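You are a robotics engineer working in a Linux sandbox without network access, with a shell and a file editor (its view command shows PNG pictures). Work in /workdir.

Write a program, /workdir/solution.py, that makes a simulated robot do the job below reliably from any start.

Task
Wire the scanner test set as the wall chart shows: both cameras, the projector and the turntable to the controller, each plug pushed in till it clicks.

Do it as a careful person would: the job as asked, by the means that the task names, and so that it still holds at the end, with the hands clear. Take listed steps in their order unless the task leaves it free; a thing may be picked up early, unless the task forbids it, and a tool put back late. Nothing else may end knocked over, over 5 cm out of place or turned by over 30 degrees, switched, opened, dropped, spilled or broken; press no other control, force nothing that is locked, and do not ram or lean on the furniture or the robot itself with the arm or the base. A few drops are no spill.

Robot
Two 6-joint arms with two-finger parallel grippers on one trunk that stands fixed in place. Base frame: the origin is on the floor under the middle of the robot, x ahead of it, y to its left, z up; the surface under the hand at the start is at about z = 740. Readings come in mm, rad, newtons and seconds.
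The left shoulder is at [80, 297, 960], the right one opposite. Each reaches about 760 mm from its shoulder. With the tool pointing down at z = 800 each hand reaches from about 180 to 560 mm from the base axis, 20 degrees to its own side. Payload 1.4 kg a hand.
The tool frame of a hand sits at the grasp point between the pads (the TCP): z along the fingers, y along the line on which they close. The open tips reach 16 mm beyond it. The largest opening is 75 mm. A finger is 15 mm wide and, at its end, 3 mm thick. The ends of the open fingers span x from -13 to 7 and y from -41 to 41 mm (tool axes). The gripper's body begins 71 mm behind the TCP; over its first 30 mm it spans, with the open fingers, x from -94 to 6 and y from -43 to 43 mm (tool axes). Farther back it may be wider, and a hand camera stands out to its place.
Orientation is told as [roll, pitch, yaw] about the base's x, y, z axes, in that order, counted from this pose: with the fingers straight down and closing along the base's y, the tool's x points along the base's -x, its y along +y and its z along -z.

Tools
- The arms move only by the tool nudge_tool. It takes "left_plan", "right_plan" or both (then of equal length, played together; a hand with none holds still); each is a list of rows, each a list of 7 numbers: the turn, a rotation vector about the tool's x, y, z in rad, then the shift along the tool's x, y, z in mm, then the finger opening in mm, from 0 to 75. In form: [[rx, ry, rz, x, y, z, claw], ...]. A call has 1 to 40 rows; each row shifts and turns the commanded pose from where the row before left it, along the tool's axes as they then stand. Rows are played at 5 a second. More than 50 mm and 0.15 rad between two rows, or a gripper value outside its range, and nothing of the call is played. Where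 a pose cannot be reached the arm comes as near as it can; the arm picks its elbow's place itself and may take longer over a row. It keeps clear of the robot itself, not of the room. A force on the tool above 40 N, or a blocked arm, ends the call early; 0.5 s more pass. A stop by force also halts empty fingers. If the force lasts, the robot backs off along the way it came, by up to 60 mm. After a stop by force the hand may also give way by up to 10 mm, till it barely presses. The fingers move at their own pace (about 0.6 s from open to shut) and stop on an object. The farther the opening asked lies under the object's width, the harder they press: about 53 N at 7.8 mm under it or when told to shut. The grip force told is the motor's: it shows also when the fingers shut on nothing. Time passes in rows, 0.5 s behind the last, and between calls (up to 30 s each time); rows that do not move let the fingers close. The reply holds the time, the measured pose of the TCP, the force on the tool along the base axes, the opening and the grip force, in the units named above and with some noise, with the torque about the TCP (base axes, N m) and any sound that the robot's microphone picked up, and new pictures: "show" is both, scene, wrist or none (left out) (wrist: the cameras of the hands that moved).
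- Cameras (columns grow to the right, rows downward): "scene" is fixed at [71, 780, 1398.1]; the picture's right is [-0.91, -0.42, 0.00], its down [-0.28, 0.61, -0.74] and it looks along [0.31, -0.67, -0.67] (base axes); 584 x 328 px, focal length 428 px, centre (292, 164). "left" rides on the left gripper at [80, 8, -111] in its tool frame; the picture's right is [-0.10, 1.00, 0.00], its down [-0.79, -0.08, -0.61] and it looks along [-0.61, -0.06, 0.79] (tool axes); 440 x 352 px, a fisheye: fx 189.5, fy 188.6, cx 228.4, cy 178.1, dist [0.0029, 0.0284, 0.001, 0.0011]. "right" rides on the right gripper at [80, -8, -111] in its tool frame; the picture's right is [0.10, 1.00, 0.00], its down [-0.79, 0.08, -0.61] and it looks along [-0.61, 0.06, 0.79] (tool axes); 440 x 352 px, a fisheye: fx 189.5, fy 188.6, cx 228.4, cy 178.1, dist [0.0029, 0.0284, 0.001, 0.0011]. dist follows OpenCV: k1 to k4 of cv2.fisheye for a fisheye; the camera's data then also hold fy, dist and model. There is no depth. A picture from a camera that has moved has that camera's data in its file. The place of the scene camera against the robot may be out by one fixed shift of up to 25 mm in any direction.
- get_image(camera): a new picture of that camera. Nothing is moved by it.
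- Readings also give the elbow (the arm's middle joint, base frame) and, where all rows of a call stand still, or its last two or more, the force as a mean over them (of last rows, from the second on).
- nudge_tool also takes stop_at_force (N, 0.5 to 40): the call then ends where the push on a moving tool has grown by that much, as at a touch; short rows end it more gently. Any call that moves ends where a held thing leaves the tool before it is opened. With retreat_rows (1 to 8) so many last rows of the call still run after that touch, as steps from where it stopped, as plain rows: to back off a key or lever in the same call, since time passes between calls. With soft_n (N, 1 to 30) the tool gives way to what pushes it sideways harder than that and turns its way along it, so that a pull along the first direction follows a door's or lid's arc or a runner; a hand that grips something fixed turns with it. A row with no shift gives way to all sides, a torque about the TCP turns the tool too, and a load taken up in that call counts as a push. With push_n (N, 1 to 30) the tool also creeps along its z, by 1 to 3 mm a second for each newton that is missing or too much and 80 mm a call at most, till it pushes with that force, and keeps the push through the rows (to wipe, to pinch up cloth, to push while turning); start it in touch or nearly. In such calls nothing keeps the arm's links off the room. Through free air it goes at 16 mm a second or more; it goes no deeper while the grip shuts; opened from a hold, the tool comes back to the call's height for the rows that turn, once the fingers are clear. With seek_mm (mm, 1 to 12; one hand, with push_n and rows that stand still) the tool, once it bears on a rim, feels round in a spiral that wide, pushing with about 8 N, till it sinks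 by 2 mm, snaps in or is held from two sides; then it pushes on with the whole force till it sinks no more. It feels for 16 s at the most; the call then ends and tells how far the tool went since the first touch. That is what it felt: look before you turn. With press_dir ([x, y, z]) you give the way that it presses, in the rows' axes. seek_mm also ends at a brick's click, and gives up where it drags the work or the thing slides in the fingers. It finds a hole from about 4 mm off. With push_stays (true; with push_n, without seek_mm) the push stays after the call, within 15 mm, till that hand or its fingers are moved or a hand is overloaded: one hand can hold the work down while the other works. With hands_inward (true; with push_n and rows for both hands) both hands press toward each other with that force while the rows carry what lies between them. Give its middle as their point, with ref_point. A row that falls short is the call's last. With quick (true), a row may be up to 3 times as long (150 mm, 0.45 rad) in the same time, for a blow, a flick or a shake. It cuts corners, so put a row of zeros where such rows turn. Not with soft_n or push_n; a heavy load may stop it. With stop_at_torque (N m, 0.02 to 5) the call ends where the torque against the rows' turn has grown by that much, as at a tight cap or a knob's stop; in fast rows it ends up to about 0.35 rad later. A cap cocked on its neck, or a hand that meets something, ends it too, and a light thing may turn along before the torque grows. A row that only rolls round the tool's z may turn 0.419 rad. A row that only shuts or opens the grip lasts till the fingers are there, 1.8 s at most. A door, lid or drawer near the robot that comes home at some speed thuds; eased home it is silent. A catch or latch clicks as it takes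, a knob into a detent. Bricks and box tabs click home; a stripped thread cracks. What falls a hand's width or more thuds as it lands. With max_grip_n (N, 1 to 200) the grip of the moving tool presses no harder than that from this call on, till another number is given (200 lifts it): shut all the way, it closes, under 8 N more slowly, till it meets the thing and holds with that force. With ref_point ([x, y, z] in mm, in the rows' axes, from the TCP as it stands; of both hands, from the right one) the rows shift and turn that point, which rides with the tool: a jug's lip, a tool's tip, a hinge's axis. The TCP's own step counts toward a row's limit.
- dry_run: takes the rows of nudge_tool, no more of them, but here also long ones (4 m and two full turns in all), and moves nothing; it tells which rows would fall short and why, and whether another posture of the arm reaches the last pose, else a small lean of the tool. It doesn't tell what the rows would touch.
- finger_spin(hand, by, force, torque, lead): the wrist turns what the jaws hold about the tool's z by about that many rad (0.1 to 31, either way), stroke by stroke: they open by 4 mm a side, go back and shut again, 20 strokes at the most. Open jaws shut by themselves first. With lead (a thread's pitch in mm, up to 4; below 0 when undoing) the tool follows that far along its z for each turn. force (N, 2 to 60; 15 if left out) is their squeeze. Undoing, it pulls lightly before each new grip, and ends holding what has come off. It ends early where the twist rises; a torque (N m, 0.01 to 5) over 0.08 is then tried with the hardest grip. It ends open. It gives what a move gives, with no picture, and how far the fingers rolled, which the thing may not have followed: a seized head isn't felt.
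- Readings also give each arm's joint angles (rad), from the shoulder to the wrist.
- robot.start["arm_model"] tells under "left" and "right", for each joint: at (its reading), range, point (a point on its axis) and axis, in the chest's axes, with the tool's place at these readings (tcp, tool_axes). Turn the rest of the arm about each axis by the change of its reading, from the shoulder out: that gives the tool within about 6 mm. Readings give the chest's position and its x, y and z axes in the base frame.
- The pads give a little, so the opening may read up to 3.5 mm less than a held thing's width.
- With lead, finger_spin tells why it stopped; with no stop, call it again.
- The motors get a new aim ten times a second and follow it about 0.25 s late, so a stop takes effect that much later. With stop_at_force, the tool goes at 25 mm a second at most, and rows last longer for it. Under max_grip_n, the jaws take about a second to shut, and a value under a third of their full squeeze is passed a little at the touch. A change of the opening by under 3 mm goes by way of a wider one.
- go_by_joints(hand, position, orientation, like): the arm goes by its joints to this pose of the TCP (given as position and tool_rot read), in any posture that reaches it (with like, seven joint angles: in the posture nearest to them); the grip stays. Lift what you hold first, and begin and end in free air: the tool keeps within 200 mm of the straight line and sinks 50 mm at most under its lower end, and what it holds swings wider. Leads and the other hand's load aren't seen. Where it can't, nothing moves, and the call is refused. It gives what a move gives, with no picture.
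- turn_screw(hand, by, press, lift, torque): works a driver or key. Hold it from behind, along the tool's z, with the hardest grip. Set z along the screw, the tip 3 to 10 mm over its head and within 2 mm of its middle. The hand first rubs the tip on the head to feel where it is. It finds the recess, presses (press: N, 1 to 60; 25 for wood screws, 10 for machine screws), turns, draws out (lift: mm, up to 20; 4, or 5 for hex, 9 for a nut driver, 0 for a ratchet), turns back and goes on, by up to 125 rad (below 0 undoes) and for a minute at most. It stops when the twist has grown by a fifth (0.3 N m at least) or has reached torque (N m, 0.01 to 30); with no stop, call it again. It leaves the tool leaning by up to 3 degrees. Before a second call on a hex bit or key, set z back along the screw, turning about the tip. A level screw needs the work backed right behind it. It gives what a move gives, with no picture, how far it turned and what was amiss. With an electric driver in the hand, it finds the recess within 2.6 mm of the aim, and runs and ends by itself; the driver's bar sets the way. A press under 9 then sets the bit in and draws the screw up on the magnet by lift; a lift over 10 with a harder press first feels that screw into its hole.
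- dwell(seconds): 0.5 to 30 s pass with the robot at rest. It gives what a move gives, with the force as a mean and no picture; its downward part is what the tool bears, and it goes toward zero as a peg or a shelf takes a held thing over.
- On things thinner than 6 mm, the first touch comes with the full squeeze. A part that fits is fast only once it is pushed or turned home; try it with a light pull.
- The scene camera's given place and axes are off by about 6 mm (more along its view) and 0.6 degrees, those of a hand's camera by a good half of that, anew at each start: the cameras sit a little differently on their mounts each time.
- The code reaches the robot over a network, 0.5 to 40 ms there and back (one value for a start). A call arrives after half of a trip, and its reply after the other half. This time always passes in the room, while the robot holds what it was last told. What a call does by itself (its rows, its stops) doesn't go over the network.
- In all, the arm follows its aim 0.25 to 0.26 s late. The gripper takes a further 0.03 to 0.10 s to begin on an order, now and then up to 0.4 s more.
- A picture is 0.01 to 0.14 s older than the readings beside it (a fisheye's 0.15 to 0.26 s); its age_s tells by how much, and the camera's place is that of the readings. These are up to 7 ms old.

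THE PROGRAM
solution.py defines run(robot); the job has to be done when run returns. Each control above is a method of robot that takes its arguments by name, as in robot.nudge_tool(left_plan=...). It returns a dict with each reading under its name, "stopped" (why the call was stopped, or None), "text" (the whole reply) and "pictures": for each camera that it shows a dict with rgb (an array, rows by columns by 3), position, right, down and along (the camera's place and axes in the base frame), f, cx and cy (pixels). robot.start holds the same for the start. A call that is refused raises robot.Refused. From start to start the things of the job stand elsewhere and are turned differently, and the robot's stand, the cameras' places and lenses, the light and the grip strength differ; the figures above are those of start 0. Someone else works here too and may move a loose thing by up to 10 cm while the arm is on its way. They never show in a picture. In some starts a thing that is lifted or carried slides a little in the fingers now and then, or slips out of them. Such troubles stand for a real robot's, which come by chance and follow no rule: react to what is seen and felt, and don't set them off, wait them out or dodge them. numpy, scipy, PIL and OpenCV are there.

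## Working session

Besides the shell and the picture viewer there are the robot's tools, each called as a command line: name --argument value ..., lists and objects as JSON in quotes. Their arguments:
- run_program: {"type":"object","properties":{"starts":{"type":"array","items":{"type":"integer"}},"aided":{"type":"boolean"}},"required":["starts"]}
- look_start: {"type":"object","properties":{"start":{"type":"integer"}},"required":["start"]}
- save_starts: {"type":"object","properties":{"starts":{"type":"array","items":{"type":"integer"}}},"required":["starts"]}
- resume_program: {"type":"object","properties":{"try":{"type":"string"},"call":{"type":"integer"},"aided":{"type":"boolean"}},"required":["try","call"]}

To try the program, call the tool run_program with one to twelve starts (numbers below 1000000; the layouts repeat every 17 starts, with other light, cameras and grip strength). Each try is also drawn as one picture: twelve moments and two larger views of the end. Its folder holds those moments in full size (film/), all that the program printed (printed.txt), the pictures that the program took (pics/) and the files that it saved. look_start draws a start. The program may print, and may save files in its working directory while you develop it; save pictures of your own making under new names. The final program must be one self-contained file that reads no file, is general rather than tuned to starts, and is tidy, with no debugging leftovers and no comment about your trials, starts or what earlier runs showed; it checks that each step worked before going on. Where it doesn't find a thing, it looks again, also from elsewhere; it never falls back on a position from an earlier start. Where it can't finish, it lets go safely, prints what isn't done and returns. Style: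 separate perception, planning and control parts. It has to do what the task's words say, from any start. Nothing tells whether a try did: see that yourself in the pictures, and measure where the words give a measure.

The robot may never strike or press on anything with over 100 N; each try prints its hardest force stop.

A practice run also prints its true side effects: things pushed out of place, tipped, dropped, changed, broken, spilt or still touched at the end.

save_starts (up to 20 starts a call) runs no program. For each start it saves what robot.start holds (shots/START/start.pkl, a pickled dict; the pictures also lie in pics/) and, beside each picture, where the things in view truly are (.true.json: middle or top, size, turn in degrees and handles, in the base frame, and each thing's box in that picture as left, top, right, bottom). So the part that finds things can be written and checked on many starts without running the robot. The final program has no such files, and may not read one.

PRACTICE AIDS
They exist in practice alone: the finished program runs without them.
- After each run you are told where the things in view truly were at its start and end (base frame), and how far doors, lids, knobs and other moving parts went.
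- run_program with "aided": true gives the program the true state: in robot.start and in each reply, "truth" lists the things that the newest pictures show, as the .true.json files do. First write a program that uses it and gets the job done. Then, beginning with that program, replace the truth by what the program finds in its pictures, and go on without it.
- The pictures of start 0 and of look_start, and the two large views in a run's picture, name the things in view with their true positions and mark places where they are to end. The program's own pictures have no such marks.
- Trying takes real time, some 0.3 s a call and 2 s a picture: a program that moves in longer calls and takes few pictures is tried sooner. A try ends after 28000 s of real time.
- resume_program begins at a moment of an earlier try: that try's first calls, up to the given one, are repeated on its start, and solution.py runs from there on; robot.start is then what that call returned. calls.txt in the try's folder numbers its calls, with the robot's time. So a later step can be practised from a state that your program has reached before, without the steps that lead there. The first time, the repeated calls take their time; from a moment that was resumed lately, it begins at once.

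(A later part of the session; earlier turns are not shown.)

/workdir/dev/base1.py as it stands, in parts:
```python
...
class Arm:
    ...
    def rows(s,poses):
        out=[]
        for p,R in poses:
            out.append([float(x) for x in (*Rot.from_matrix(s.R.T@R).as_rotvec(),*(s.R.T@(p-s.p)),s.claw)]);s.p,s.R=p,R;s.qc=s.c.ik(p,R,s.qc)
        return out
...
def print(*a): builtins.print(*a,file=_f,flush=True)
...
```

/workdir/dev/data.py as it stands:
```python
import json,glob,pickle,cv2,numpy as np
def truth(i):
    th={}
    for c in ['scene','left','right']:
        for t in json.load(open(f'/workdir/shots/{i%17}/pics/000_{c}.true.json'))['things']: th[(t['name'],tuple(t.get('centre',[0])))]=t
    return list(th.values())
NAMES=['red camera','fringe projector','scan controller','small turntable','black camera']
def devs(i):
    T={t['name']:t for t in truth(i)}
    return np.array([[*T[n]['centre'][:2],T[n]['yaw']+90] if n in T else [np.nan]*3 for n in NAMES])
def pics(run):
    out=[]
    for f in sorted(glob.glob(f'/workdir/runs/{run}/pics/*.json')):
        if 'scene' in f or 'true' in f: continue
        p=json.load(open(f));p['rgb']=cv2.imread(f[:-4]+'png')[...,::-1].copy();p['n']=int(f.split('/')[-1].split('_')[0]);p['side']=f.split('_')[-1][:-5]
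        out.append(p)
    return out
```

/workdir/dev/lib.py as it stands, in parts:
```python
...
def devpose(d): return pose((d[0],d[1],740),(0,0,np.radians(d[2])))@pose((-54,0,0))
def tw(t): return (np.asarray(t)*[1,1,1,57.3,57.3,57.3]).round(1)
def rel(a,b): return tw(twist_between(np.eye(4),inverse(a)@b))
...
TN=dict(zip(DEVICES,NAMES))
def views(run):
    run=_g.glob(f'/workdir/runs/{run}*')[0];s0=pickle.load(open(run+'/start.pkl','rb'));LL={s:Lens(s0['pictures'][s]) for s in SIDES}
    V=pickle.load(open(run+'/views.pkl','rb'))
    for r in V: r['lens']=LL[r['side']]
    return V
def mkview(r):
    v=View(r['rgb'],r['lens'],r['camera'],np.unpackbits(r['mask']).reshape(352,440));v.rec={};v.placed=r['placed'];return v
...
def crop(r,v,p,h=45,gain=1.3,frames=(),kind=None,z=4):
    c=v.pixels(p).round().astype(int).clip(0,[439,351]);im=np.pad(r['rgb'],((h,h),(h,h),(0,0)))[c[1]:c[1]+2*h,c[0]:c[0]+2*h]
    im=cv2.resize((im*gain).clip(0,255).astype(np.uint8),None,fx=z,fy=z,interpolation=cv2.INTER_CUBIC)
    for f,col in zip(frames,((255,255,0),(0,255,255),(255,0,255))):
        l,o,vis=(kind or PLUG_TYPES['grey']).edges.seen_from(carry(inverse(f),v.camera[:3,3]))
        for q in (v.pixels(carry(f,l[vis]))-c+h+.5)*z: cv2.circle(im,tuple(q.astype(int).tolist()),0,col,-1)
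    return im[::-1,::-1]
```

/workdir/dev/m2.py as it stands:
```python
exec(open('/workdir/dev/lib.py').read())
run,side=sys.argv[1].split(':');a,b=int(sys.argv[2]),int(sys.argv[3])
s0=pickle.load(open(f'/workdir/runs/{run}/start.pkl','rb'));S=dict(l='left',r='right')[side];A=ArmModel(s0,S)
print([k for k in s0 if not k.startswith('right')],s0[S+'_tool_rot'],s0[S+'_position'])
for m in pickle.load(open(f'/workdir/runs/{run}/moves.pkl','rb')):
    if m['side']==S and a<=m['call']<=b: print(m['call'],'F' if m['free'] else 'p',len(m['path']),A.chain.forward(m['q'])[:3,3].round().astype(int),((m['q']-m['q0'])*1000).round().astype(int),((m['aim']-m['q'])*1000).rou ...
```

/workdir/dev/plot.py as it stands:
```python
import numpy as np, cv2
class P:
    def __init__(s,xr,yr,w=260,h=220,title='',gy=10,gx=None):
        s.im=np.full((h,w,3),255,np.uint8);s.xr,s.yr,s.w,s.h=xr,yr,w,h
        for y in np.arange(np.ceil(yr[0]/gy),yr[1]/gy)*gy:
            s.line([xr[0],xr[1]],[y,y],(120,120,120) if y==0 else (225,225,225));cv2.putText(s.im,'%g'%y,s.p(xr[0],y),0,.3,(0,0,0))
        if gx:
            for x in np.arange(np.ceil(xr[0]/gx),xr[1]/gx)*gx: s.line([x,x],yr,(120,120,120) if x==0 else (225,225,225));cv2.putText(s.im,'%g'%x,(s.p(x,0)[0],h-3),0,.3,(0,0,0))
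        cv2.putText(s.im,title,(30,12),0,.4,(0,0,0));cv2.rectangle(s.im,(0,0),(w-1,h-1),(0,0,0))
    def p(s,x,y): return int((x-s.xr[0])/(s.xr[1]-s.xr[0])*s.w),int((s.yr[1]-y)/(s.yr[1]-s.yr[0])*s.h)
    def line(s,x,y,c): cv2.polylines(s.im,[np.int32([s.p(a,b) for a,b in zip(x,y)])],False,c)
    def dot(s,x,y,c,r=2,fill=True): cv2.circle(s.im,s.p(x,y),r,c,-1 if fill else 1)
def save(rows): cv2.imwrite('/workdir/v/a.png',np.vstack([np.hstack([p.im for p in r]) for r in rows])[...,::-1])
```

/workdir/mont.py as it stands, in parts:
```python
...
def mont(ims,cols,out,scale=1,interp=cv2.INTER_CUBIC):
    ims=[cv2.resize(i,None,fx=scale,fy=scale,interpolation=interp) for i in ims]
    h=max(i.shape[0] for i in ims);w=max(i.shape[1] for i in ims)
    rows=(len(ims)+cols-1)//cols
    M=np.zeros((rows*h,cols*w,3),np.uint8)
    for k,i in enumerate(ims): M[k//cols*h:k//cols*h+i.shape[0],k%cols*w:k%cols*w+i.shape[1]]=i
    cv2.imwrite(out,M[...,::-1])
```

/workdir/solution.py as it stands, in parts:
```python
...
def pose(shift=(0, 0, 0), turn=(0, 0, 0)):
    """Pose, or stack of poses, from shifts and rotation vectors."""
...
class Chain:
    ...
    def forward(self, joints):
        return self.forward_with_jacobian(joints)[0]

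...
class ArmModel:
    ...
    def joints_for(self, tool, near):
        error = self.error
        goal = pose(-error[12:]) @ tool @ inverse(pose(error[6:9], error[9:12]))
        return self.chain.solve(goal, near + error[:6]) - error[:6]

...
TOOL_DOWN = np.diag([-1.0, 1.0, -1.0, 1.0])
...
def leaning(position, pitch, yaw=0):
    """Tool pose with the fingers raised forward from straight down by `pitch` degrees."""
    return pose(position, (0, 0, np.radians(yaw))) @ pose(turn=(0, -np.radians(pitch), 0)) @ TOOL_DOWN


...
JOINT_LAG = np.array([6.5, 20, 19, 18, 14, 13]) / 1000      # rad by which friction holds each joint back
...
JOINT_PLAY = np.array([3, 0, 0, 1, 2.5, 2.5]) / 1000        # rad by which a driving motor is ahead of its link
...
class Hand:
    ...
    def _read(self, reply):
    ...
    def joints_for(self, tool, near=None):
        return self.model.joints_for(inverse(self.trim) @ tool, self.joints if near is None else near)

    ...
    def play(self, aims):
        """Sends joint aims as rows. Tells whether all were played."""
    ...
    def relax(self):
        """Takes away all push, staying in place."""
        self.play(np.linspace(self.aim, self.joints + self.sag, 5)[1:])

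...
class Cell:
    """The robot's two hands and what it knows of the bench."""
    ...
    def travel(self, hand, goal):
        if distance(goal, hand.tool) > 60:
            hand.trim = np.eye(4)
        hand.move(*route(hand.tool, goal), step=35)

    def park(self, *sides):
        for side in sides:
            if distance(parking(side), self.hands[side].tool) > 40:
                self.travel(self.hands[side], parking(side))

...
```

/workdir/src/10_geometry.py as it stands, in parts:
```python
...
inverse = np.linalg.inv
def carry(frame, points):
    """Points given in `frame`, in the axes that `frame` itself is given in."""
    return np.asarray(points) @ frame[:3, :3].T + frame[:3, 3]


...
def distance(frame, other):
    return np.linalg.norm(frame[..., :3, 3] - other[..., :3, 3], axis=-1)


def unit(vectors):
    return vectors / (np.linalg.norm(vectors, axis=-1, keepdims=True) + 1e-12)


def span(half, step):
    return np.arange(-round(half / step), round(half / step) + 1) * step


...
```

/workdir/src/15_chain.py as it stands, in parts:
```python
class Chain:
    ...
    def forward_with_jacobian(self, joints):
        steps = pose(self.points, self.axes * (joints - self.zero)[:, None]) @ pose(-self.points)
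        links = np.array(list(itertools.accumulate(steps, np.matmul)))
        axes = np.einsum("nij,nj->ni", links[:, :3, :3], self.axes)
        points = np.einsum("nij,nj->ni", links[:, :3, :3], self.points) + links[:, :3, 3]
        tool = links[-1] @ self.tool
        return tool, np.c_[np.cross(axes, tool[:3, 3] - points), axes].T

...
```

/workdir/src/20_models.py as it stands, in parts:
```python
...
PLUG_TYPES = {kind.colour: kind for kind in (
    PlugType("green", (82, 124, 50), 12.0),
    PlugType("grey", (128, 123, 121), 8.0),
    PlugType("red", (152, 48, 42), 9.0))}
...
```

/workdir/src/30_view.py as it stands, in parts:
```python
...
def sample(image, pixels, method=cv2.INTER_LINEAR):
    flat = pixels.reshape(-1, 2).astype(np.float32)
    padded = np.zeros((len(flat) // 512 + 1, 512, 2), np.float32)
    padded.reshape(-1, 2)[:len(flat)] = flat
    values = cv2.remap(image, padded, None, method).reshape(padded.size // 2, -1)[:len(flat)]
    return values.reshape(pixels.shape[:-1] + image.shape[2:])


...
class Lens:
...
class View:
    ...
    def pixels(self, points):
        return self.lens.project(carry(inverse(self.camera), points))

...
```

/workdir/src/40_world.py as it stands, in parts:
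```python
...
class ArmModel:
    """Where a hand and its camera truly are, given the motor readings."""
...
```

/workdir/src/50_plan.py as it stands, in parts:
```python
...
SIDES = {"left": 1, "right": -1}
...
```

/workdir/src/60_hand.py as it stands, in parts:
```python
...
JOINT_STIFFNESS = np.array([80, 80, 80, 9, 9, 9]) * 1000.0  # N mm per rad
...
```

```bash
cd /workdir && python dev/m2.py 014_start31:l 89 372 | grep -v ' p ' | tail -n +2;  python dev/m2.py 014_start31:r 149 215 | grep -v ' p '| tail -n +2
```

```text
89 F 10 [338 390 951] [-530 -627  156  632 -216 -437] [ 11 -14 -16  17 -14  -6]
178 F 16 [446   6 797] [1041  852 -357 -612  384  698] [  0  21   5 -20  19  10]
181 F 3 [456  -2 788] [  1  42 -17 -60  11  27] [ 11  25 -23 -23  20  17]
183 F 5 [449  -3 767] [  1  41  26 -57 -21  25] [-11  29   3 -12 -18  15]
186 F 10 [457 -24 800] [  67   43 -261  341  203  319] [  8  30 -34  27  20  19]
188 F 4 [470 -28 800] [ -21   55 -115   80  -27  -11] [-11  29 -26  18 -17 -18]
190 F 2 [469 -25 797] [ -3  -2  18 -14  -3  -4] [-12 -18  10 -21   4 -19]
192 F 2 [474 -27 802] [ -5   5 -32  21  -4  -3] [-11  25 -12   7 -18 -19]
194 F 2 [470 -24 796] [ 0  1 19 -7 -1 -2] [-10 -20  12 -24   4   3]
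196 F 9 [447   0 772] [ -34 -105  330 -330 -157 -320] [-10  21  13 -26 -14 -16]
197 F 1 [449  -1 769] [ -1  10   4 -26  -1  -3] [-10  23  12 -20  24   3]
200 F 4 [450  -2 803] [ -3 -71 -35 111  -2  -1] [  1 -33 -17  16   5   1]
202 F 1 [448   1 798] [  5  -3  37 -44  19   2] [  7 -35  17 -28  18  -3]
205 F 2 [451  -2 785] [  1  33  12 -62   7  18] [ 10  18  15 -18  20  18]
207 F 4 [452  -3 768] [-13  37  18 -64 -40  26] [-10  22  20 -26 -19  20]
208 F 1 [451  -4 767] [ 0  1  3 -6 -7  2] [-10  21  17 -20 -12   2]
209 F 1 [451  -3 766] [-1  0  4  0  4  0] [-9 21 14  1 19  2]
212 F 10 [459 -27 803] [  70   44 -282  364  200  293] [ 11  28 -25  16  25  20]
214 F 4 [472 -27 799] [-24  55 -93  55 -23  -9] [-13  24 -26  21 -17 -16]
216 F 3 [477 -24 800] [-15  14 -35  27 -14  -7] [-11  25 -21  13 -14 -16]
228 F 4 [491 -23 833] [  0 -41 -65 115   0  -2] [  0 -39 -12  11   3   4]
230 F 16 [343 387 953] [-1043 -1038   886   134  -534 -1022] [  7 -22  -8  11 -13  -8]
281 F 30 [326 -26 789] [1187  824 -377 -209 -141 -596] [ 21  10   2 -15 -10 -16]
285 F 28 [311   5 796] [  25 -150  233 -174  462 1510] [ 21   7  11 -22  27  18]
288 F 9 [341   1 885] [  11 -163 -129  210  193  215] [ 29  -2  21 -20  29  18]
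296 F 9 [315   7 797] [ -25  160  131 -216 -197 -228] [ 16  -2  18 -21  -4 -13]
297 F 3 [314   3 783] [ 14  33  20 -68   9  -2] [ 28   6  18 -16  27   6]
299 F 5 [310   2 763] [  4  46  30 -78 -13  -4] [ 25   5  18 -18  -6 -16]
302 F 11 [361   8 770] [ -89  101 -227  215   80  282] [ 11   2  13 -18  28  15]
303 F 2 [361   4 766] [  6  12  -1 -19   0   1] [ 27   3  -4 -18  11  -4]
306 F 4 [366   4 802] [ -2 -74 -42 111   0  -1] [ 15 -43 -17  20  10   3]
308 F 4 [353   2 797] [ 113  -74  212 -251  225   45] [ 24 -46  21 -20  35  18]
311 F 2 [363   6 790] [ -25    3   58 -142  -27 -129] [ 16  12  18 -29  -7 -16]
313 F 5 [363   5 765] [ -16   52   51 -136  -49  -14] [  8   5  18 -20 -12 -15]
316 F 16 [465  36 801] [-199   88 -338  236    7 -101] [ 14   2 -17  21  27 -13]
318 F 3 [479  39 801] [ -40   45 -105   95  -56  -14] [ 14  11 -23  23  -6 -14]
320 F 2 [476  37 794] [  7  13   5 -12   4  -2] [ 23   2  22 -21  29 -17]
322 F 2 [476  36 795] [ 6 -2  4 -7  7 -5] [ 26 -39  19 -19  29 -16]
324 F 2 [473  35 794] [ 5 -2  9 -4  7 -1] [ 23 -46  17 -20  26  -1]
326 F 15 [360   5 771] [ 227 -132  351 -169   39  125] [ 24   3  12 -15  33  14]
327 F 1 [364   1 769] [  0  16 -15 -12   5   2] [ 26   2 -13 -18  30  -5]
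330 F 4 [368   2 807] [ -3 -95 -30 122  -2  -3] [ 17 -38 -22  23  15   3]
332 F 1 [359   4 800] [ 26  -5  46 -37  31  16] [ 26 -37   6 -13  36  20]
335 F 3 [362  -1 786] [ -1  39  23 -99 -16 -49] [ 15  11   5 -11 -10 -18]
337 F 5 [366  -1 766] [ -27   49   31 -110  -54  -13] [ 14   2  23 -23   1 -17]
338 F 1 [365  -3 767] [  8  -4   9 -16   8   2] [ 23 -40  13  -8  34  -2]
339 F 1 [364  -3 767] [1 0 0 0 0 0] [ 23 -40  13  29  13  -2]
342 F 16 [445  28 798] [-161   49 -268  236   16  -48] [0 0 0 0 0 0]
345 F 4 [425   3 842] [ 22 -94 -38 118   0   0] [ -9 -18 -29  24  12   0]
347 F 2 [433  20 809] [-39  58  50 -95   0   9] [-18  33  -2 -18  14  16]
350 F 2 [408  14 807] [ 62 -32  62   8  63 118] [ -8 -14  -5  34  23  25]
353 F 3 [409  14 790] [ -4  44   7 -44   2  30] [-17  39  -7  -1   7  20]
355 F 6 [408  18 764] [ -5  68   1 -47  -6 -30] [-22  36 -34  -7 -15 -17]
356 F 2 [409  17 764] [ 0  2 -4 -1  0 -1] [-22  34 -30  14 -15   3]
357 F 2 [410  17 765] [-1 -2  0  0  0  0] [-21  10 -18  14 -15   3]
360 F 10 [442  19 802] [ -70  -42  -91   69  -37 -102] [-22  42 -39   4 -21 -25]
362 F 5 [449  28 797] [-32  27 -38  36 -25 -21] [-24  41 -46  34 -20 -19]
364 F 4 [461  29 798] [-27  30 -70  54 -28  -7] [-18  40 -39  28 -15 -17]
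366 F 3 [465  31 797] [ -8  10 -14   4  -1  -2] [-21  43 -47  34   4  -1]
151 F 11 [443  21 793] [ 499  301 -412  301  361  716] [ -5   5  41 -37  24  14]
154 F 2 [454  19 783] [ -22    2   53 -123  -23  -70] [ -6  15  31 -29 -14 -18]
156 F 5 [453  19 762] [  0  47   6 -46  -4 -14] [  6  20  25 -22   9 -15]
157 F 1 [453  19 763] [ 2  0 -1 -1  6 -3] [  4  20 -13  15  21   3]
158 F 1 [452  19 762] [2 0 2 2 2 5] [-4 20  5 13  1 13]
161 F 10 [459 -10 783] [ -84 -146  202 -202 -167 -401] [-11 -44  23 -20 -15 -24]
163 F 5 [469  -9 790] [-12  -1 -23  -1  -7 -27] [-14 -39 -19  -5 -15 -21]
165 F 4 [482  -9 801] [-21   3 -50  28 -22 -12] [-10  18 -28  27  -8 -15]
167 F 2 [480  -8 800] [  2   6 -14  24  -3   0] [  3  23 -26  20 -12  -4]
169 F 2 [482  -7 801] [  0   0   0 -12   4  -1] [  6  24  -1 -10  22  -1]
171 F 10 [452  11 771] [102 100 -85 164 188 418] [ 11  21   6 -12  24  20]
172 F 3 [456  18 770] [  3  18 -25  -5   2  12] [ 12  23 -18 -19   6  13]
175 F 4 [457  18 806] [  0 -61 -44 111   0  -2] [ -2 -37 -15  13   7   3]
176 F 16 [ 334 -383  941] [-1104  -974   705   238  -626 -1200] [ -8  12 -28  21 -14 -18]
```

```bash
cd /workdir && cat > dev/exp1.py <<'E'


import pickle
np.set_printoptions(suppress=True,linewidth=200)
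_f=open('log.txt','w')
def log(*a): print(*a,file=_f,flush=True)
def mr(a): return (np.asarray(a)*1000).round().astype(int)
def run(robot):
    cell=Cell(robot);cell.park('left');h=cell.hands['right'];R=[]
    def motors(): return h.joints+JOINT_PLAY*np.tanh(2*(h.aim-h.joints)/JOINT_LAG)
    def rec(tag):
        r=h.reply;R.append(dict(tag=tag,aim=h.aim,q=motors(),F=r['right_contact_force'],T=r['right_torque'],t=r['time_s']))
    def sync():
        t=h.model.chain.forward(h.aim);like=np.zeros(7);like[h.model.chain.used]=h.aim
        r=robot.go_by_joints(hand='right',position=t[:3,3].tolist(),orientation=Rotation.from_matrix((t@TOOL_DOWN)[:3,:3]).as_euler('xyz').tolist(),like=like.tolist());h._read(r);rec('sync');log(r['text'][:300])
    P=leaning((430,-120,805),35);cell.travel(h,P);rec('go');h.relax();rec('relax');sync();sync()
    for rep in range(2):
        for sg in (1,-1):
            for k in range(22 if rep or sg<0 else 14):
                h.play([h.aim+sg*np.array([1.3,3.2,-2.6,2.6,2.2,2.2])/1000]);rec('stair')
        if rep==0: sync()
    q0=h.joints_for(P);rng=np.random.default_rng(0)
    for prof in ('lin3','ease5','ease8'):
        for k in range(16):
            q=h.joints_for(P@pose(rng.uniform(-8,8,3),rng.uniform(-.02,.02,3)));d=q-h.joints;lead=np.sign(d)*(JOINT_LAG+JOINT_PLAY)
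            n=int(prof[-1]);s=np.arange(1,n+1)[:,None]/n
            if prof[0]=='e': s=np.sin(s*np.pi/2)**2 if n>5 else np.sin(s*np.pi/2)
            h.play([*np.linspace(h.aim,h.joints+lead,3)[1:],*(h.joints+s*d+lead)]);rec(prof)
    h.play([h.aim]*10);rec('wait');h.play([h.aim]*10);rec('wait')
    pickle.dump(R,open('exp.pkl','wb'));pickle.dump(dict(robot.start),open('start.pkl','wb'))
E
cat src/*.py dev/exp1.py > solution.py
```

```text
(no output)
```

run_program --starts '[31]' --aided true

```text
start 31: the program ran to its end; ended at 167 s after 136 calls; force stops 0; side effects: none; picture: runs/015_start31/film.png
truly, at the start (base frame, mm): green data lead middle [256.0, 202.0, 741.0]; green data plug middle [324.0, 23.0, 748.0], turned -99.0 degrees; green data plug middle [381.0, 349.0, 748.0], turned -100.0 degrees; grey trigger lead middle [367.0, 150.0, 744.0]; grey trigger plug middle [450.0, 106.0, 748.0], turned -71.0 degrees; grey trigger plug middle [406.0, 235.0, 748.0], turned -71.0 degrees; red drive lead middle [343.0, -152.0, 744.0]; red drive plug middle [389.0, -71.0, 748.0], turned -77.0 degrees; red drive plug middle [420.0, -204.0, 748.0], turned -77.0 degrees; green data lead middle [326.0, -133.0, 743.0]; green data plug middle [457.0, 9.0, 748.0], turned -103.0 degrees; green data plug middle [386.0, -316.0, 748.0], turned -102.0 degrees; small turntable middle [572.0, -186.0, 787.0], turned -92.0 degrees; fringe projector middle [574.0, 223.0, 795.0], turned -92.0 degrees; scan controller middle [569.0, 23.0, 784.0], turned -85.0 degrees; black camera middle [579.0, -340.0, 795.0], turned -90.0 degrees
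truly, at the end (base frame, mm): green data lead middle [256.0, 202.0, 741.0]; green data plug middle [324.0, 23.0, 748.0], turned -99.0 degrees; green data plug middle [381.0, 349.0, 748.0], turned -100.0 degrees; grey trigger lead middle [367.0, 150.0, 744.0]; grey trigger plug middle [450.0, 106.0, 748.0], turned -71.0 degrees; grey trigger plug middle [406.0, 235.0, 748.0], turned -71.0 degrees; red drive lead middle [343.0, -152.0, 744.0]; red drive plug middle [389.0, -71.0, 748.0], turned -77.0 degrees; red drive plug middle [420.0, -204.0, 748.0], turned -77.0 degrees; green data lead middle [326.0, -133.0, 743.0]; green data plug middle [457.0, 9.0, 748.0], turned -103.0 degrees; green data plug middle [386.0, -316.0, 748.0], turned -102.0 degrees; small turntable middle [572.0, -186.0, 787.0], turned -92.0 degrees; scan controller middle [569.0, 23.0, 784.0], turned -85.0 degrees; black camera middle [579.0, -340.0, 795.0], turned -90.0 degrees; red camera middle [579.0, 381.0, 795.0], turned -90.0 degrees
```

```bash
cd /workdir; cat runs/015_start31/log.txt | cut -c1-200 | head -12; cat > dev/m3.py <<'E'
exec(open('/workdir/dev/lib.py').read())
from plot import *
R=pickle.load(open(f'/workdir/runs/{sys.argv[1]}/exp.pkl','rb'))
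mr=lambda a:(np.asarray(a)*1000).round(1)
for a,r in zip([R[0]]+R,R):
    if r['tag'] in('go','relax','sync','wait'): print(r['tag'],r['t'],mr(r['aim']-r['q']),mr(r['q']-a['q']),r['F'],r['T'])
S=[r for r in R if r['tag']=='stair'];rows=[[],[]]
for j in range(6):
    a=np.array([r['aim'][j] for r in S])*1000;q=np.array([r['q'][j] for r in S])*1000
    p=P((-3,len(S)),(-20,20) if j==0 else (-45,45),h=300,title=f'j{j}');rows[0].append(p)
    p.line(range(len(S)),a-q,(200,0,0));p.line(range(len(S)),q-q[0],(0,0,200))
    p=P((-70,70),(-20,20) if j==0 else (-45,45),h=300,gx=20);rows[1].append(p)
    for a,r in zip(R,R[1:]):
        c=dict(lin3=(220,0,0),ease5=(0,160,0),ease8=(0,0,220)).get(r['tag'])
        if c: p.dot(1000*(r['q']-a['q'])[j],1000*(r['aim']-r['q'])[j],c)
save(rows)
E
python dev/m3.py 015_start31
```

```text
time_s: 7.9
left_position: [328.7, 381.0, 936.8]
left_tool_rot: [-0.005, -0.428, 0.004]
left_contact_force: [0.6, -1.4, 2.5]
left_torque: [0.02, 0.1, 0.07]
left_width: 75.1
left_gripper_force: 0.1
left_joint angles: [-0.33, -0.168, 0.0, 2.161, 0.742, 1.433, -0.298]
left_elbow: [37.0, 292.1, 1220.0]

time_s: 8.6
left_position: [328.6, 381.0, 936.7]
go 5.9 [ -9.   16.7  11.1 -23.9   9.9 -15.2] [0. 0. 0. 0. 0. 0.] [0.4, 1.1, 1.8] [0.03, 0.1, -0.04]
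relax 7.2 [-1.1 -0.2 -3.5  4.5 -3.4 -0.2] [ 3.1 -1.1  0.3 -5.9 -0.7  1.8] [-1.3, -1.3, 0.9] [0.02, -0.02, 0.05]
sync 7.9 [-1.4 -0.  -3.5  4.5 -3.6 -0.2] [ 0.3 -0.2  0.   0.   0.3  0.1] [-1.3, -0.2, 0.6] [-0.01, 0.0, 0.03]
sync 8.6 [-1.5 -0.  -3.5  4.5 -3.6 -0.3] [ 0.2  0.  -0.1 -0.  -0.   0. ] [-0.1, -0.5, -0.1] [0.02, -0.02, 0.01]
sync 35.0 [-10.5 -29.2  13.5 -12.9 -14.7 -15.1] [ 0.2 -3.1  0.1  0.  -0.   0. ] [4.3, 4.1, -2.6] [-0.02, -0.02, -0.08]
wait 164.3 [  6.6 -26.6  10.6 -17.7  -8.9  10.9] [ 0.4 -1.2  0.8  0.3 -0.1  0.1] [5.4, 3.3, -2.9] [-0.11, 0.06, 0.01]
wait 166.8 [  6.4 -26.    9.4 -17.2  -8.8  10.8] [ 0.2 -0.6  1.2 -0.4 -0.   0.1] [5.6, 2.8, -2.0] [-0.11, 0.05, 0.05]
```

View /workdir/v/a.png

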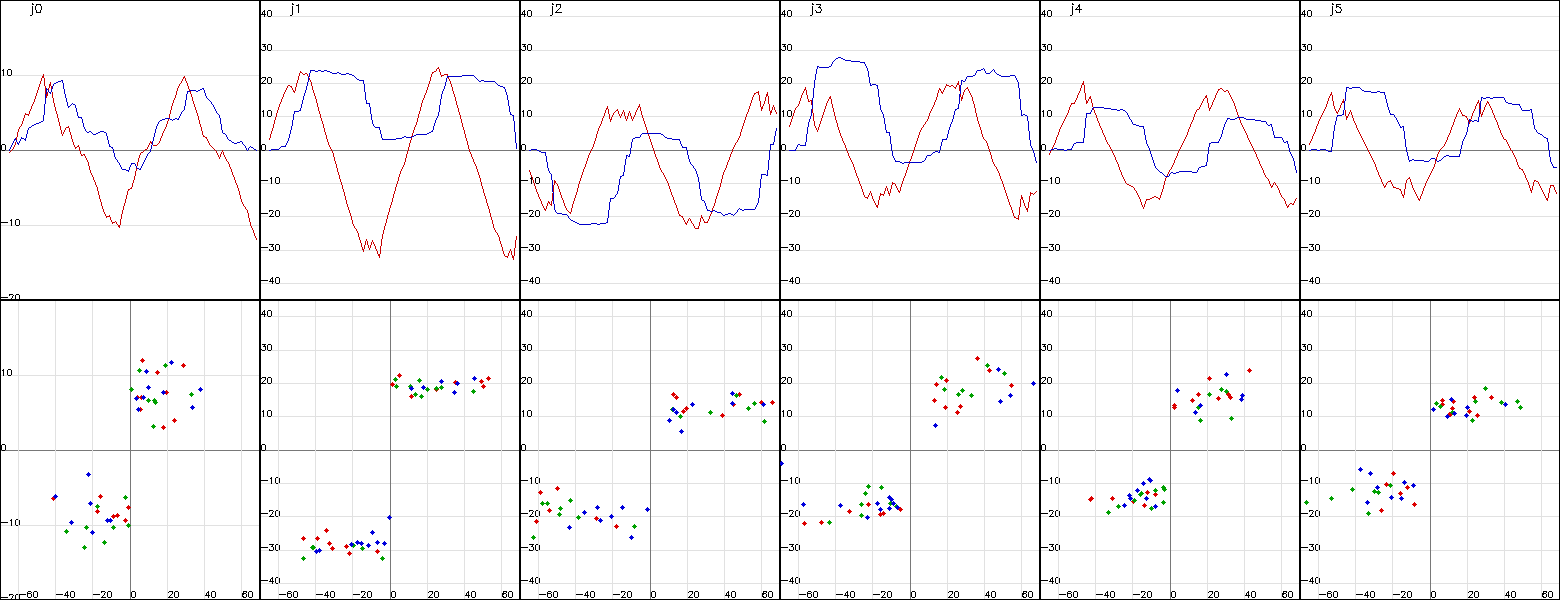

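```bash
cd /workdir && cat > dev/m4.py <<'E'
exec(open('/workdir/dev/lib.py').read())
run=sys.argv[1];R=pickle.load(open(f'/workdir/runs/{run}/exp.pkl','rb'));A=ArmModel(pickle.load(open(f'/workdir/runs/{run}/start.pkl','rb')),'right')
S=[r for r in R if r['tag']=='stair']
for a,r in list(zip(S,S[1:]))[3:14]+list(zip(S,S[1:]))[26:36]:
    J=A.chain.forward_with_jacobian(r['q'])[1];tau=-J.T@np.r_[r['F'],np.array(r['T'])*1000]/JOINT_STIFFNESS
    print(((r['q']-a['q'])*1000).round().astype(int),((r['aim']-r['q'])*1000).round().astype(int),(tau*1000).round().astype(int))
D=[(np.sign(r['aim']-r['q']),r['aim']-r['q'],r['q']-a['q']) for a,r in zip(R,R[1:]) if r['tag'][-1].isdigit()];sg,e,d=map(np.array,zip(*D))
res=e.copy()
for j in range(6):
    for s in (-1,1): m=sg[:,j]==s;res[m,j]-=e[m,j].mean()
print((res.std(0)*1000).round(1));print(np.corrcoef(res.T).round(1))
print('tcp',tw((res@J.T).std(0)),'indep',tw(np.sqrt((J**2)@res.var(0))))
E
python dev/m4.py 015_start31
```

```text
[ 1  1 -1  0  0  0] [  3  15 -16  16   7  10] [  2  -2 -14 -75  -9   9]
[0 0 0 0 0 0] [  5  18 -18  19  10  13] [  9   6  -6 -43 -40  19]
[ 2  2 -5  7  0  0] [  5  19 -16  15  12  15] [   7   -6  -27 -142  -29   25]
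[ 0  3 -1  3  0  0] [  6  19 -17  15  14  17] [   6   -5  -24 -127  -26   24]
[  0   5 -10  10   2   7] [ 7 17 -9  8 14 12] [  11   -4  -25 -138  -43   24]
[ 0  0 -1  5  0  4] [  8  20 -10   6  16  11] [  12   -3  -20 -112  -42   25]
[0 0 0 0 0 0] [  9  23 -13   8  18  13] [  10   -2  -20 -112  -40   29]
[0 4 0 0 0 0] [ 10  23 -15  11  20  15] [   6    1  -17 -104  -24   23]
[4 3 0 0 9 8] [  7  23 -18  14  14   9] [   6   -3  -22 -120  -24   23]
[-1  5 -1  0  0  0] [  9  21 -19  16  16  12] [   9  -11  -31 -160  -33   29]
[ 1  0 -1  1  2  0] [  7  18 -16  12  12   9] [  14   -7  -31 -167  -51   28]
[ 0  0  0  0 -1  0] [ -4 -23  11 -15 -11 -11] [ -2  -2  16  94  10 -21]
[ 0 -1  1 -1  0 -2] [ -5 -24  12 -17 -13 -12] [ -4  -3  14  85  16 -15]
[ 0  0  5 -7  0 -2] [ -7 -27  10 -13 -15 -12] [ -7   3  26 141  27 -24]
[ 0  0  0 -2  0  0] [ -8 -31  12 -14 -17 -14] [ -2  -2  16  93  11 -14]
[ 0 -7  6 -5 -5 -7] [ -9 -27   9 -11 -15  -9] [-10   2  24 132  41 -23]
[-2  0  0  0 -2 -3] [ -9 -30  11 -14 -15  -8] [ -4  -4  15  95  18 -19]
[ 0 -6  5 -6 -3  0] [-10 -27   9 -10 -14 -11] [ -8  -2  20 119  36 -25]
[-1 -1  0 -2 -2  0] [-10 -29  11 -10 -14 -13] [ -4  -5  12  79  22 -18]
[-1  0  0  0 -1  0] [-10 -32  14 -13 -15 -15] [-12  -2  15  89  51 -25]
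[-1 -4  1 -1  0  0] [ -8 -26  10 -10 -12 -13] [ -6   0  21 124  26 -20]
[2.4 2.2 3.2 4.3 3.1 2.8]
[[ 1.   0.  -0.2  0.2  0.4  0.5]
 [ 0.   1.  -0.2 -0.  -0.1  0.2]
 [-0.2 -0.2  1.  -0.7  0.  -0.1]
 [ 0.2 -0.  -0.7  1.   0.   0.2]
 [ 0.4 -0.1  0.   0.   1.   0.1]
 [ 0.5  0.2 -0.1  0.2  0.1  1. ]]
tcp [0.8 1.  0.9 0.2 0.2 0.1] indep [1.5 1.3 1.3 0.2 0.3 0.2]
```

```bash
cd /workdir && cat > dev/m5.py <<'E'
exec(open('/workdir/dev/lib.py').read())
from plot import *
lim={'014_start25:right':206,'014_start31:right':258,'014_start31:left':280}
rows=[[P((200,620),(-20,20) if j==0 else (-45,45),h=330,gx=100,title=f'j{j} vs reach') for j in range(6)],[P((0,200),(-20,20) if j==0 else (-45,45),h=330,gx=50,title='vs last step') for j in range(6)]]
for run in sorted(_g.glob('/workdir/runs/01[34]_*')):
  s0=pickle.load(open(run+'/start.pkl','rb'))
  for side in SIDES:
    A=ArmModel(s0,side);key=run.split('/')[-1]+':'+side
    M=[m for m in pickle.load(open(run+'/moves.pkl','rb')) if m['side']==side and m['free'] and m['call']<lim.get(key,999)];E=[[[],[]] for j in range(6)]
    for m in M:
        t=A.chain.forward(m['q'])[:3,3];reach=np.linalg.norm(t[:2]-A.chain.points[0][:2]);p=np.vstack([m['q0'],m['path']]);last=p[-1]-p[-2];e=(m['aim']-m['q'])*1000
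        for j in range(6):
            back=p[-1,j]-p[max(-4,-len(p)),j]
            if e[j]*last[j]>0 and back*np.sign(e[j])>.008:
                E[j][int(e[j]<0)].append(e[j]);c=(220,0,0) if t[2]<830 else (0,0,220);rows[0][j].dot(reach,e[j],c,1);rows[1][j].dot(abs(last[j])*1000,e[j],c,1)
    print(key[9:16].ljust(8),' | '.join('%2.0f %3.0f'%(np.median(a),np.median(b)) for a,b in E))
save(rows)
E
python dev/m5.py
```

```text
0:left   13 -11 | 20 -23 | 13 -20 | 11 -26 | 13 -15 | 14 -14
0:right   0 -11 | 15 -22 | 10 -20 | 23 -21 | 18 -16 | 12 -17
13:left  10  -9 | 18 -26 | 13 -21 | 21 -22 | 22 -18 | 16 -13
13:righ   5  -8 | 21 -23 | 13 -19 | 14 -25 | nan -11 | 19 -18
18:left  13  -7 | 22 -25 |  9 -18 | 16 -20 | 18 -13 | 21 -14
18:righ   9 -12 | 19 -25 | 14 -18 | 17 -23 | 18 -17 | 14 -15
19:left   9 -10 | 19 -25 | 12 -23 | 19 -21 | 20 -17 | 15 -16
19:righ   8 -11 | 21 -26 |  8 -23 | 18 -17 | 20 -16 | 17 -19
22:left   7 -11 | 22 -24 | 10 -22 | 17 -19 | 21 -17 | 18 -17
22:righ  11 -14 | 20 -28 |  6 -22 | 22 -22 | 19 -16 | 21 -17
25:left   4 -13 | 18 -32 | 18 -22 | 19 -25 | 19 -19 |  5 -18
25:righ   7 -12 | 21 -29 | 13 -17 | 15 -22 | 18 -20 | 19 -21
29:left   9  -8 | 17 -23 | 10 -22 | 20 -21 | 20 -15 | 20 -16
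29:righ  11 -13 | 17 -32 | 15 -18 | 17 -22 | 24 -19 | 15 -14
31:left   8 -11 | 21 -32 | 13 -22 | 16 -21 | 22 -18 | 18 -16
31:righ  12 -12 | 18 -35 | 16 -21 | 20 -23 | 22 -16 | 13 -20
numpy/_core/fromnumeric.py:3860: RuntimeWarning: Mean of empty slice.
  return _methods._mean(a, axis=axis, dtype=dtype,
numpy/_core/_methods.py:144: RuntimeWarning: invalid value encountered in scalar divide
  ret = ret.dtype.type(ret / rcount)
```

View /workdir/v/a.png

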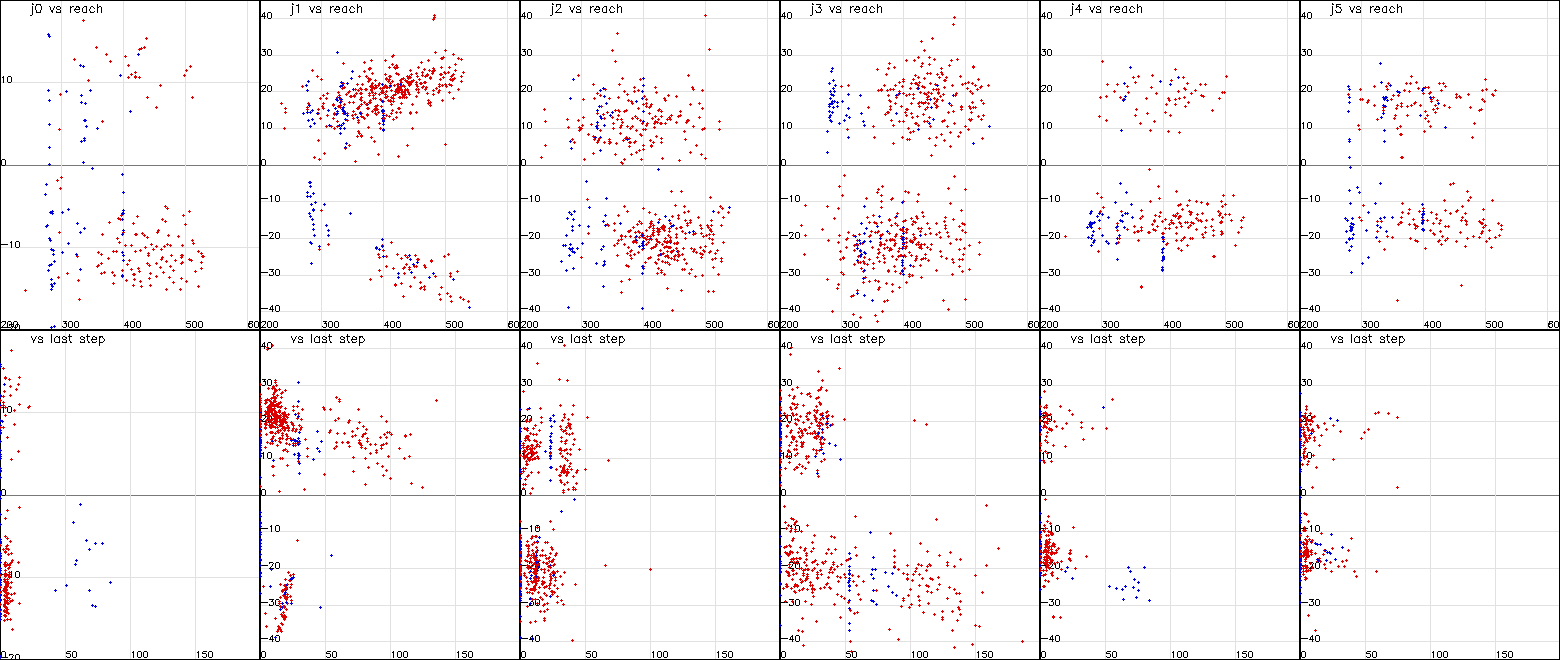

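```bash
cd /workdir && grep -h -B2 -A0 SLID runs/014_start29/log.txt runs/014_start25/log.txt | sed 's/, /,/g' | cut -c1-120; cat > dev/h1.py <<'E'
exec(open('/workdir/dev/lib.py').read())
D=[]
for run in sorted(_g.glob('/workdir/runs/'+sys.argv[1])):
    for i,r in enumerate(views(run.split('/')[-1])):
        if 'plug' in r and r['truth']:
            k=PLUG_TYPES[r['kind']];T={t['name']:t for t in r['truth']};dev,label=r['end']
            if TN[dev] not in T: continue
            d=T[TN[dev]];G=r['frames'][dev]@inverse(devpose([*d['centre'][:2],d['yaw']+90]))
            P=[G@pose(t['centre'],(0,0,np.radians(t['yaw']+90)))@pose(turn=(0,np.radians(90-t['tilt']),0))@pose(((15-k.nose)/2,0,0)) for t in r['truth'] if 'plug' in t['name'] and k.colour in t['name']]
            if not P: continue
            P=min(P,key=lambda p:distance(p,r['plug']))
            if distance(P,r['plug'])<15: r['true']=P;r['name']=run.split('/')[-1]+':%d'%i;r['lens']=r['lens'].__dict__;D.append(r)
pickle.dump(D,open('/workdir/dev/held.pkl','wb'));print(len(D))
for key in('prior','plug'):
  for c,k in PLUG_TYPES.items():
    E=np.array([rel(r['true']@k.tip,r[key]@k.tip) for r in D if r['kind']==c]);print(key,c,len(E),np.median(E,0).round(1),E.std(0).round(1))
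E
python dev/h1.py '01[34]_*'
```

```text
  look 32 r True [-0.3,0.0,0.1,-0.1,0.0,0.2] 380 0.97 [] 0.1s call 133
   held 0.41 [0.3,0.4,0.5,-0.1,-0.0,0.4] | 0.56 [4.8,0.5,0.4,0.0,-10.5,0.2]
   tip [-0.1,1.4,5.6,-0.1,-11.3,0.5] true [-1.0,0.5,3.5,0.0,1.0,-1.0] SLID
--
  look 40 l True [-0.4,0.0,0.2,-0.0,0.1,0.0] 325 0.99 [] 0.1s call 167
   held 0.53 [0.1,-0.2,0.2,0.0,-3.4,0.3] | 0.66 [1.4,-0.5,-0.8,0.0,-7.1,0.2]
   tip [-3.5,1.0,1.1,0.4,-3.7,-0.0] true [-6.5,1.0,1.5,0.0,-1.0,0.0] SLID
--
  look 44 r True [0.5,0.8,-0.2,-0.1,-0.2,0.1] 233 0.97 [] 0.1s call 192
   held 0.47 [0.1,0.1,0.4,-0.1,-1.0,0.3] | 0.7 [3.5,0.3,-3.8,0.0,-17.8,-0.2]
   tip [-18.3,2.5,5.2,-0.1,-17.8,0.3] true [-20.3,1.7,-7.6,-0.1,13.0,1.0] SLID
188
prior green 109 [ 0.1  0.2 -0.9  0.  -0.2 -0.2] [1.9 0.8 0.8 0.3 2.2 1. ]
prior grey 37 [ 0.9  0.3 -0.5 -0.1  0.6  0.2] [1.1 0.6 0.9 0.3 0.7 0.7]
prior red 42 [ 0.4  0.4 -1.1  0.1  0.  -0.6] [1.3 0.6 1.1 0.3 1.7 0.9]
plug green 109 [ 0.1  0.1  0.4  0.  -1.8 -0.3] [1.9 0.8 0.8 0.3 1.5 1.1]
plug grey 37 [ 0.8  0.2  0.1  0.  -0.9  0.1] [1.1 0.6 0.7 0.3 0.9 0.6]
plug red 42 [ 0.6  0.4 -0.1  0.1 -1.  -0.6] [1.2 0.6 0.9 0.3 2.  0.9]
```

```bash
cd /workdir && cat > dev/h2.py <<'E'
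exec(open('/workdir/dev/lib.py').read())
D={r['name']:r for r in pickle.load(open('/workdir/dev/held.pkl','rb'))};ims=[]
for n in sys.argv[1:]:
    r=D[n];L=Lens.__new__(Lens);L.__dict__=r['lens'];r['lens']=L;v=mkview(r)
    ims.append(crop(r,v,r['true'][:3,3],h=42,frames=(r['prior'],r['plug']),z=5,gain=1.6))
mont(ims,3,'/workdir/v/a.png',1)
E
python dev/h2.py 014_start29:32 014_start29:40 014_start25:44 014_start29:31 014_start25:45 014_start25:46
```

```text
(no output)
```

View /workdir/v/a.png

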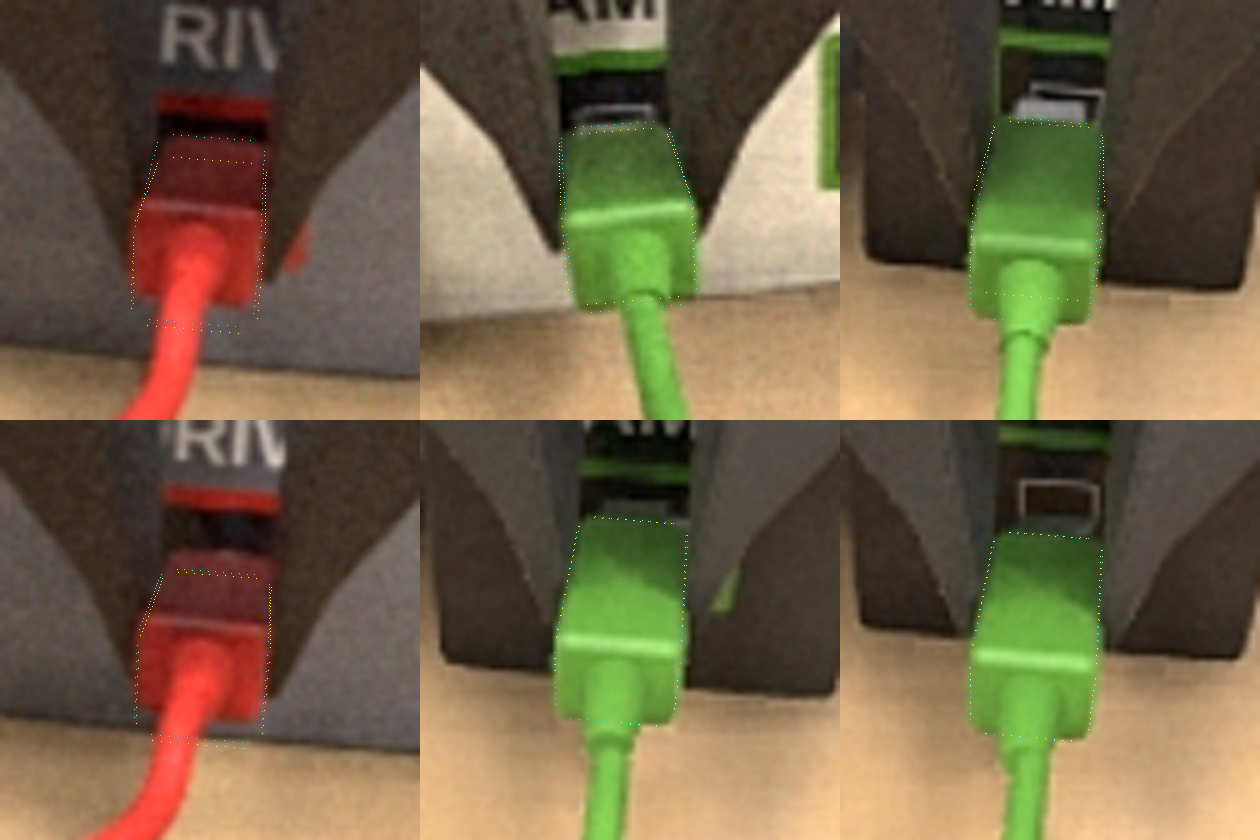

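```bash
cd /workdir && cat > dev/h3.py <<'E'
exec(open('/workdir/dev/lib.py').read())
D=pickle.load(open('/workdir/dev/held.pkl','rb'))
for r in D:
    e=rel(r['prior'],r['true'])
    if (abs(e[0])>3.5 or abs(e[2])>2.5 or abs(e[4])>3) and not ('25:' in r['name'] and 45<int(r['name'].split(':')[1])<64): print(r['name'],r['kind'],e,rel(r['prior'],r['plug']))
r=D[0];print(carry(inverse(r['true']),r['camera'][:3,3]))
E
python dev/h3.py; grep -B8 -A12 'look 31 ' runs/014_start29/log.txt | grep -v -E 'push|look' | sed 's/, /,/g' | cut -c1-130
```

```text
014_start25:44 green [  0.9  -0.8  -1.1   0.2 -13.1   0.5] [  3.5   0.3  -3.8   0.  -17.8  -0.2]
014_start25:45 green [-6.1 -0.7  3.2  0.   5.5  0.6] [-0.3 -0.1  0.3  0.1 -0.2 -0.4]
014_start29:31 red [ 2.8  0.5  3.5  0.5 -0.1 -1.2] [ 0.   0.3  0.7 -0.1  0.8  0.2]
014_start29:32 red [ 3.4  0.2  3.7  0.1 -0.2 -1.3] [  4.8   0.5   0.4   0.  -10.5   0.2]
014_start29:33 red [-4.8 -0.7  2.4 -0.2 10.7 -1.3] [-0.2 -0.1  0.6  0.   1.7 -0.2]
014_start29:41 green [-3.1  0.2  2.1 -0.5  4.2 -0.1] [-0.2  0.1 -0.2 -0.1  1.1  0.1]
014_start31:33 red [ 0.7  0.4  3.4  0.1 -0.7  0.1] [-0.4  0.4  0.1 -0.1 -4.1  0.1]
[-136.55193338    6.01162853   59.51991155]
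   locate 345,-193,-28 [(0.87,'361,-219,-45')]
   locate 361,-219,-45 [(0.93,'361,-218,-45')]
   follow 0.94 [1.7,-0.2,-0.6,1.5,-0.1,-0.5]
   down [-0.8 -1.5 -0.1] [-0.5  1.1  6.2]
   gripped 17.1 [-0.9,0.0,-0.6,0.0,0.4,0.0] est [-72.5,-50.7,-32.6,0.8,-0.4,-45.8] true [-70.9,-52.5,-30.0,0.0,0.0,-47.0]
   held 0.5 [0.0,0.3,0.7,-0.1,0.8,0.2] | 0.58 [0.8,0.2,2.0,0.0,-8.2,-0.1]
   tip [-21.8,0.9,0.9,-0.6,0.8,0.3] true [-19.0,0.5,4.0,0.0,0.0,-1.0] 
   held 0.41 [0.3,0.4,0.5,-0.1,-0.0,0.4] | 0.56 [4.8,0.5,0.4,0.0,-10.5,0.2]
   tip [-0.1,1.4,5.6,-0.1,-11.3,0.5] true [-1.0,0.5,3.5,0.0,1.0,-1.0] SLID
   held 0.58 [-0.2,-0.1,0.6,0.0,1.7,-0.2] | 0.58 [-1.8,-0.2,1.7,-0.0,3.5,-0.2]
   tip [-2.5,-0.9,0.3,0.3,1.0,-1.0] true [-7.4,-2.0,7.9,-0.2,-10.0,-2.0] 
```

```bash
cd /workdir && cat > dev/h4.py <<'E'
exec(open('/workdir/dev/lib.py').read())
D=pickle.load(open('/workdir/dev/held.pkl','rb'));cols=[]
for r in sorted(D,key=lambda r:r['kind']):
    L=Lens.__new__(Lens);L.__dict__=r['lens'];r['lens']=L;v=mkview(r);col=[]
    for x,z in ((15.5,7.9),(-15.7,7.7),(-15.6,-7.9)):
        p=v.pixels(carry(r['true'],[(x,y,z) for y in(-6.5,-5.5,5.5,6.5)]));n=unit(v.pixels(carry(r['true'],[(x,y,z-.1) for y in(-6.5,-5.5,5.5,6.5)]))-p)
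        c=sample(v.rgb,p[:,None]+n[:,None]*span(7,.1)[:,None],cv2.INTER_CUBIC).mean(0)*1.5
        if len(cols)%2: c[70]=(255,255,0)
        col+=[c,np.zeros((3,3))]
    cols.append(np.vstack(col))
im=np.stack(cols,1).clip(0,255).astype(np.uint8);cv2.imwrite('/workdir/v/a.png',cv2.resize(im,None,fx=7,fy=1.5,interpolation=0)[...,::-1])
E
python dev/h4.py
```

```text
(no output)
```

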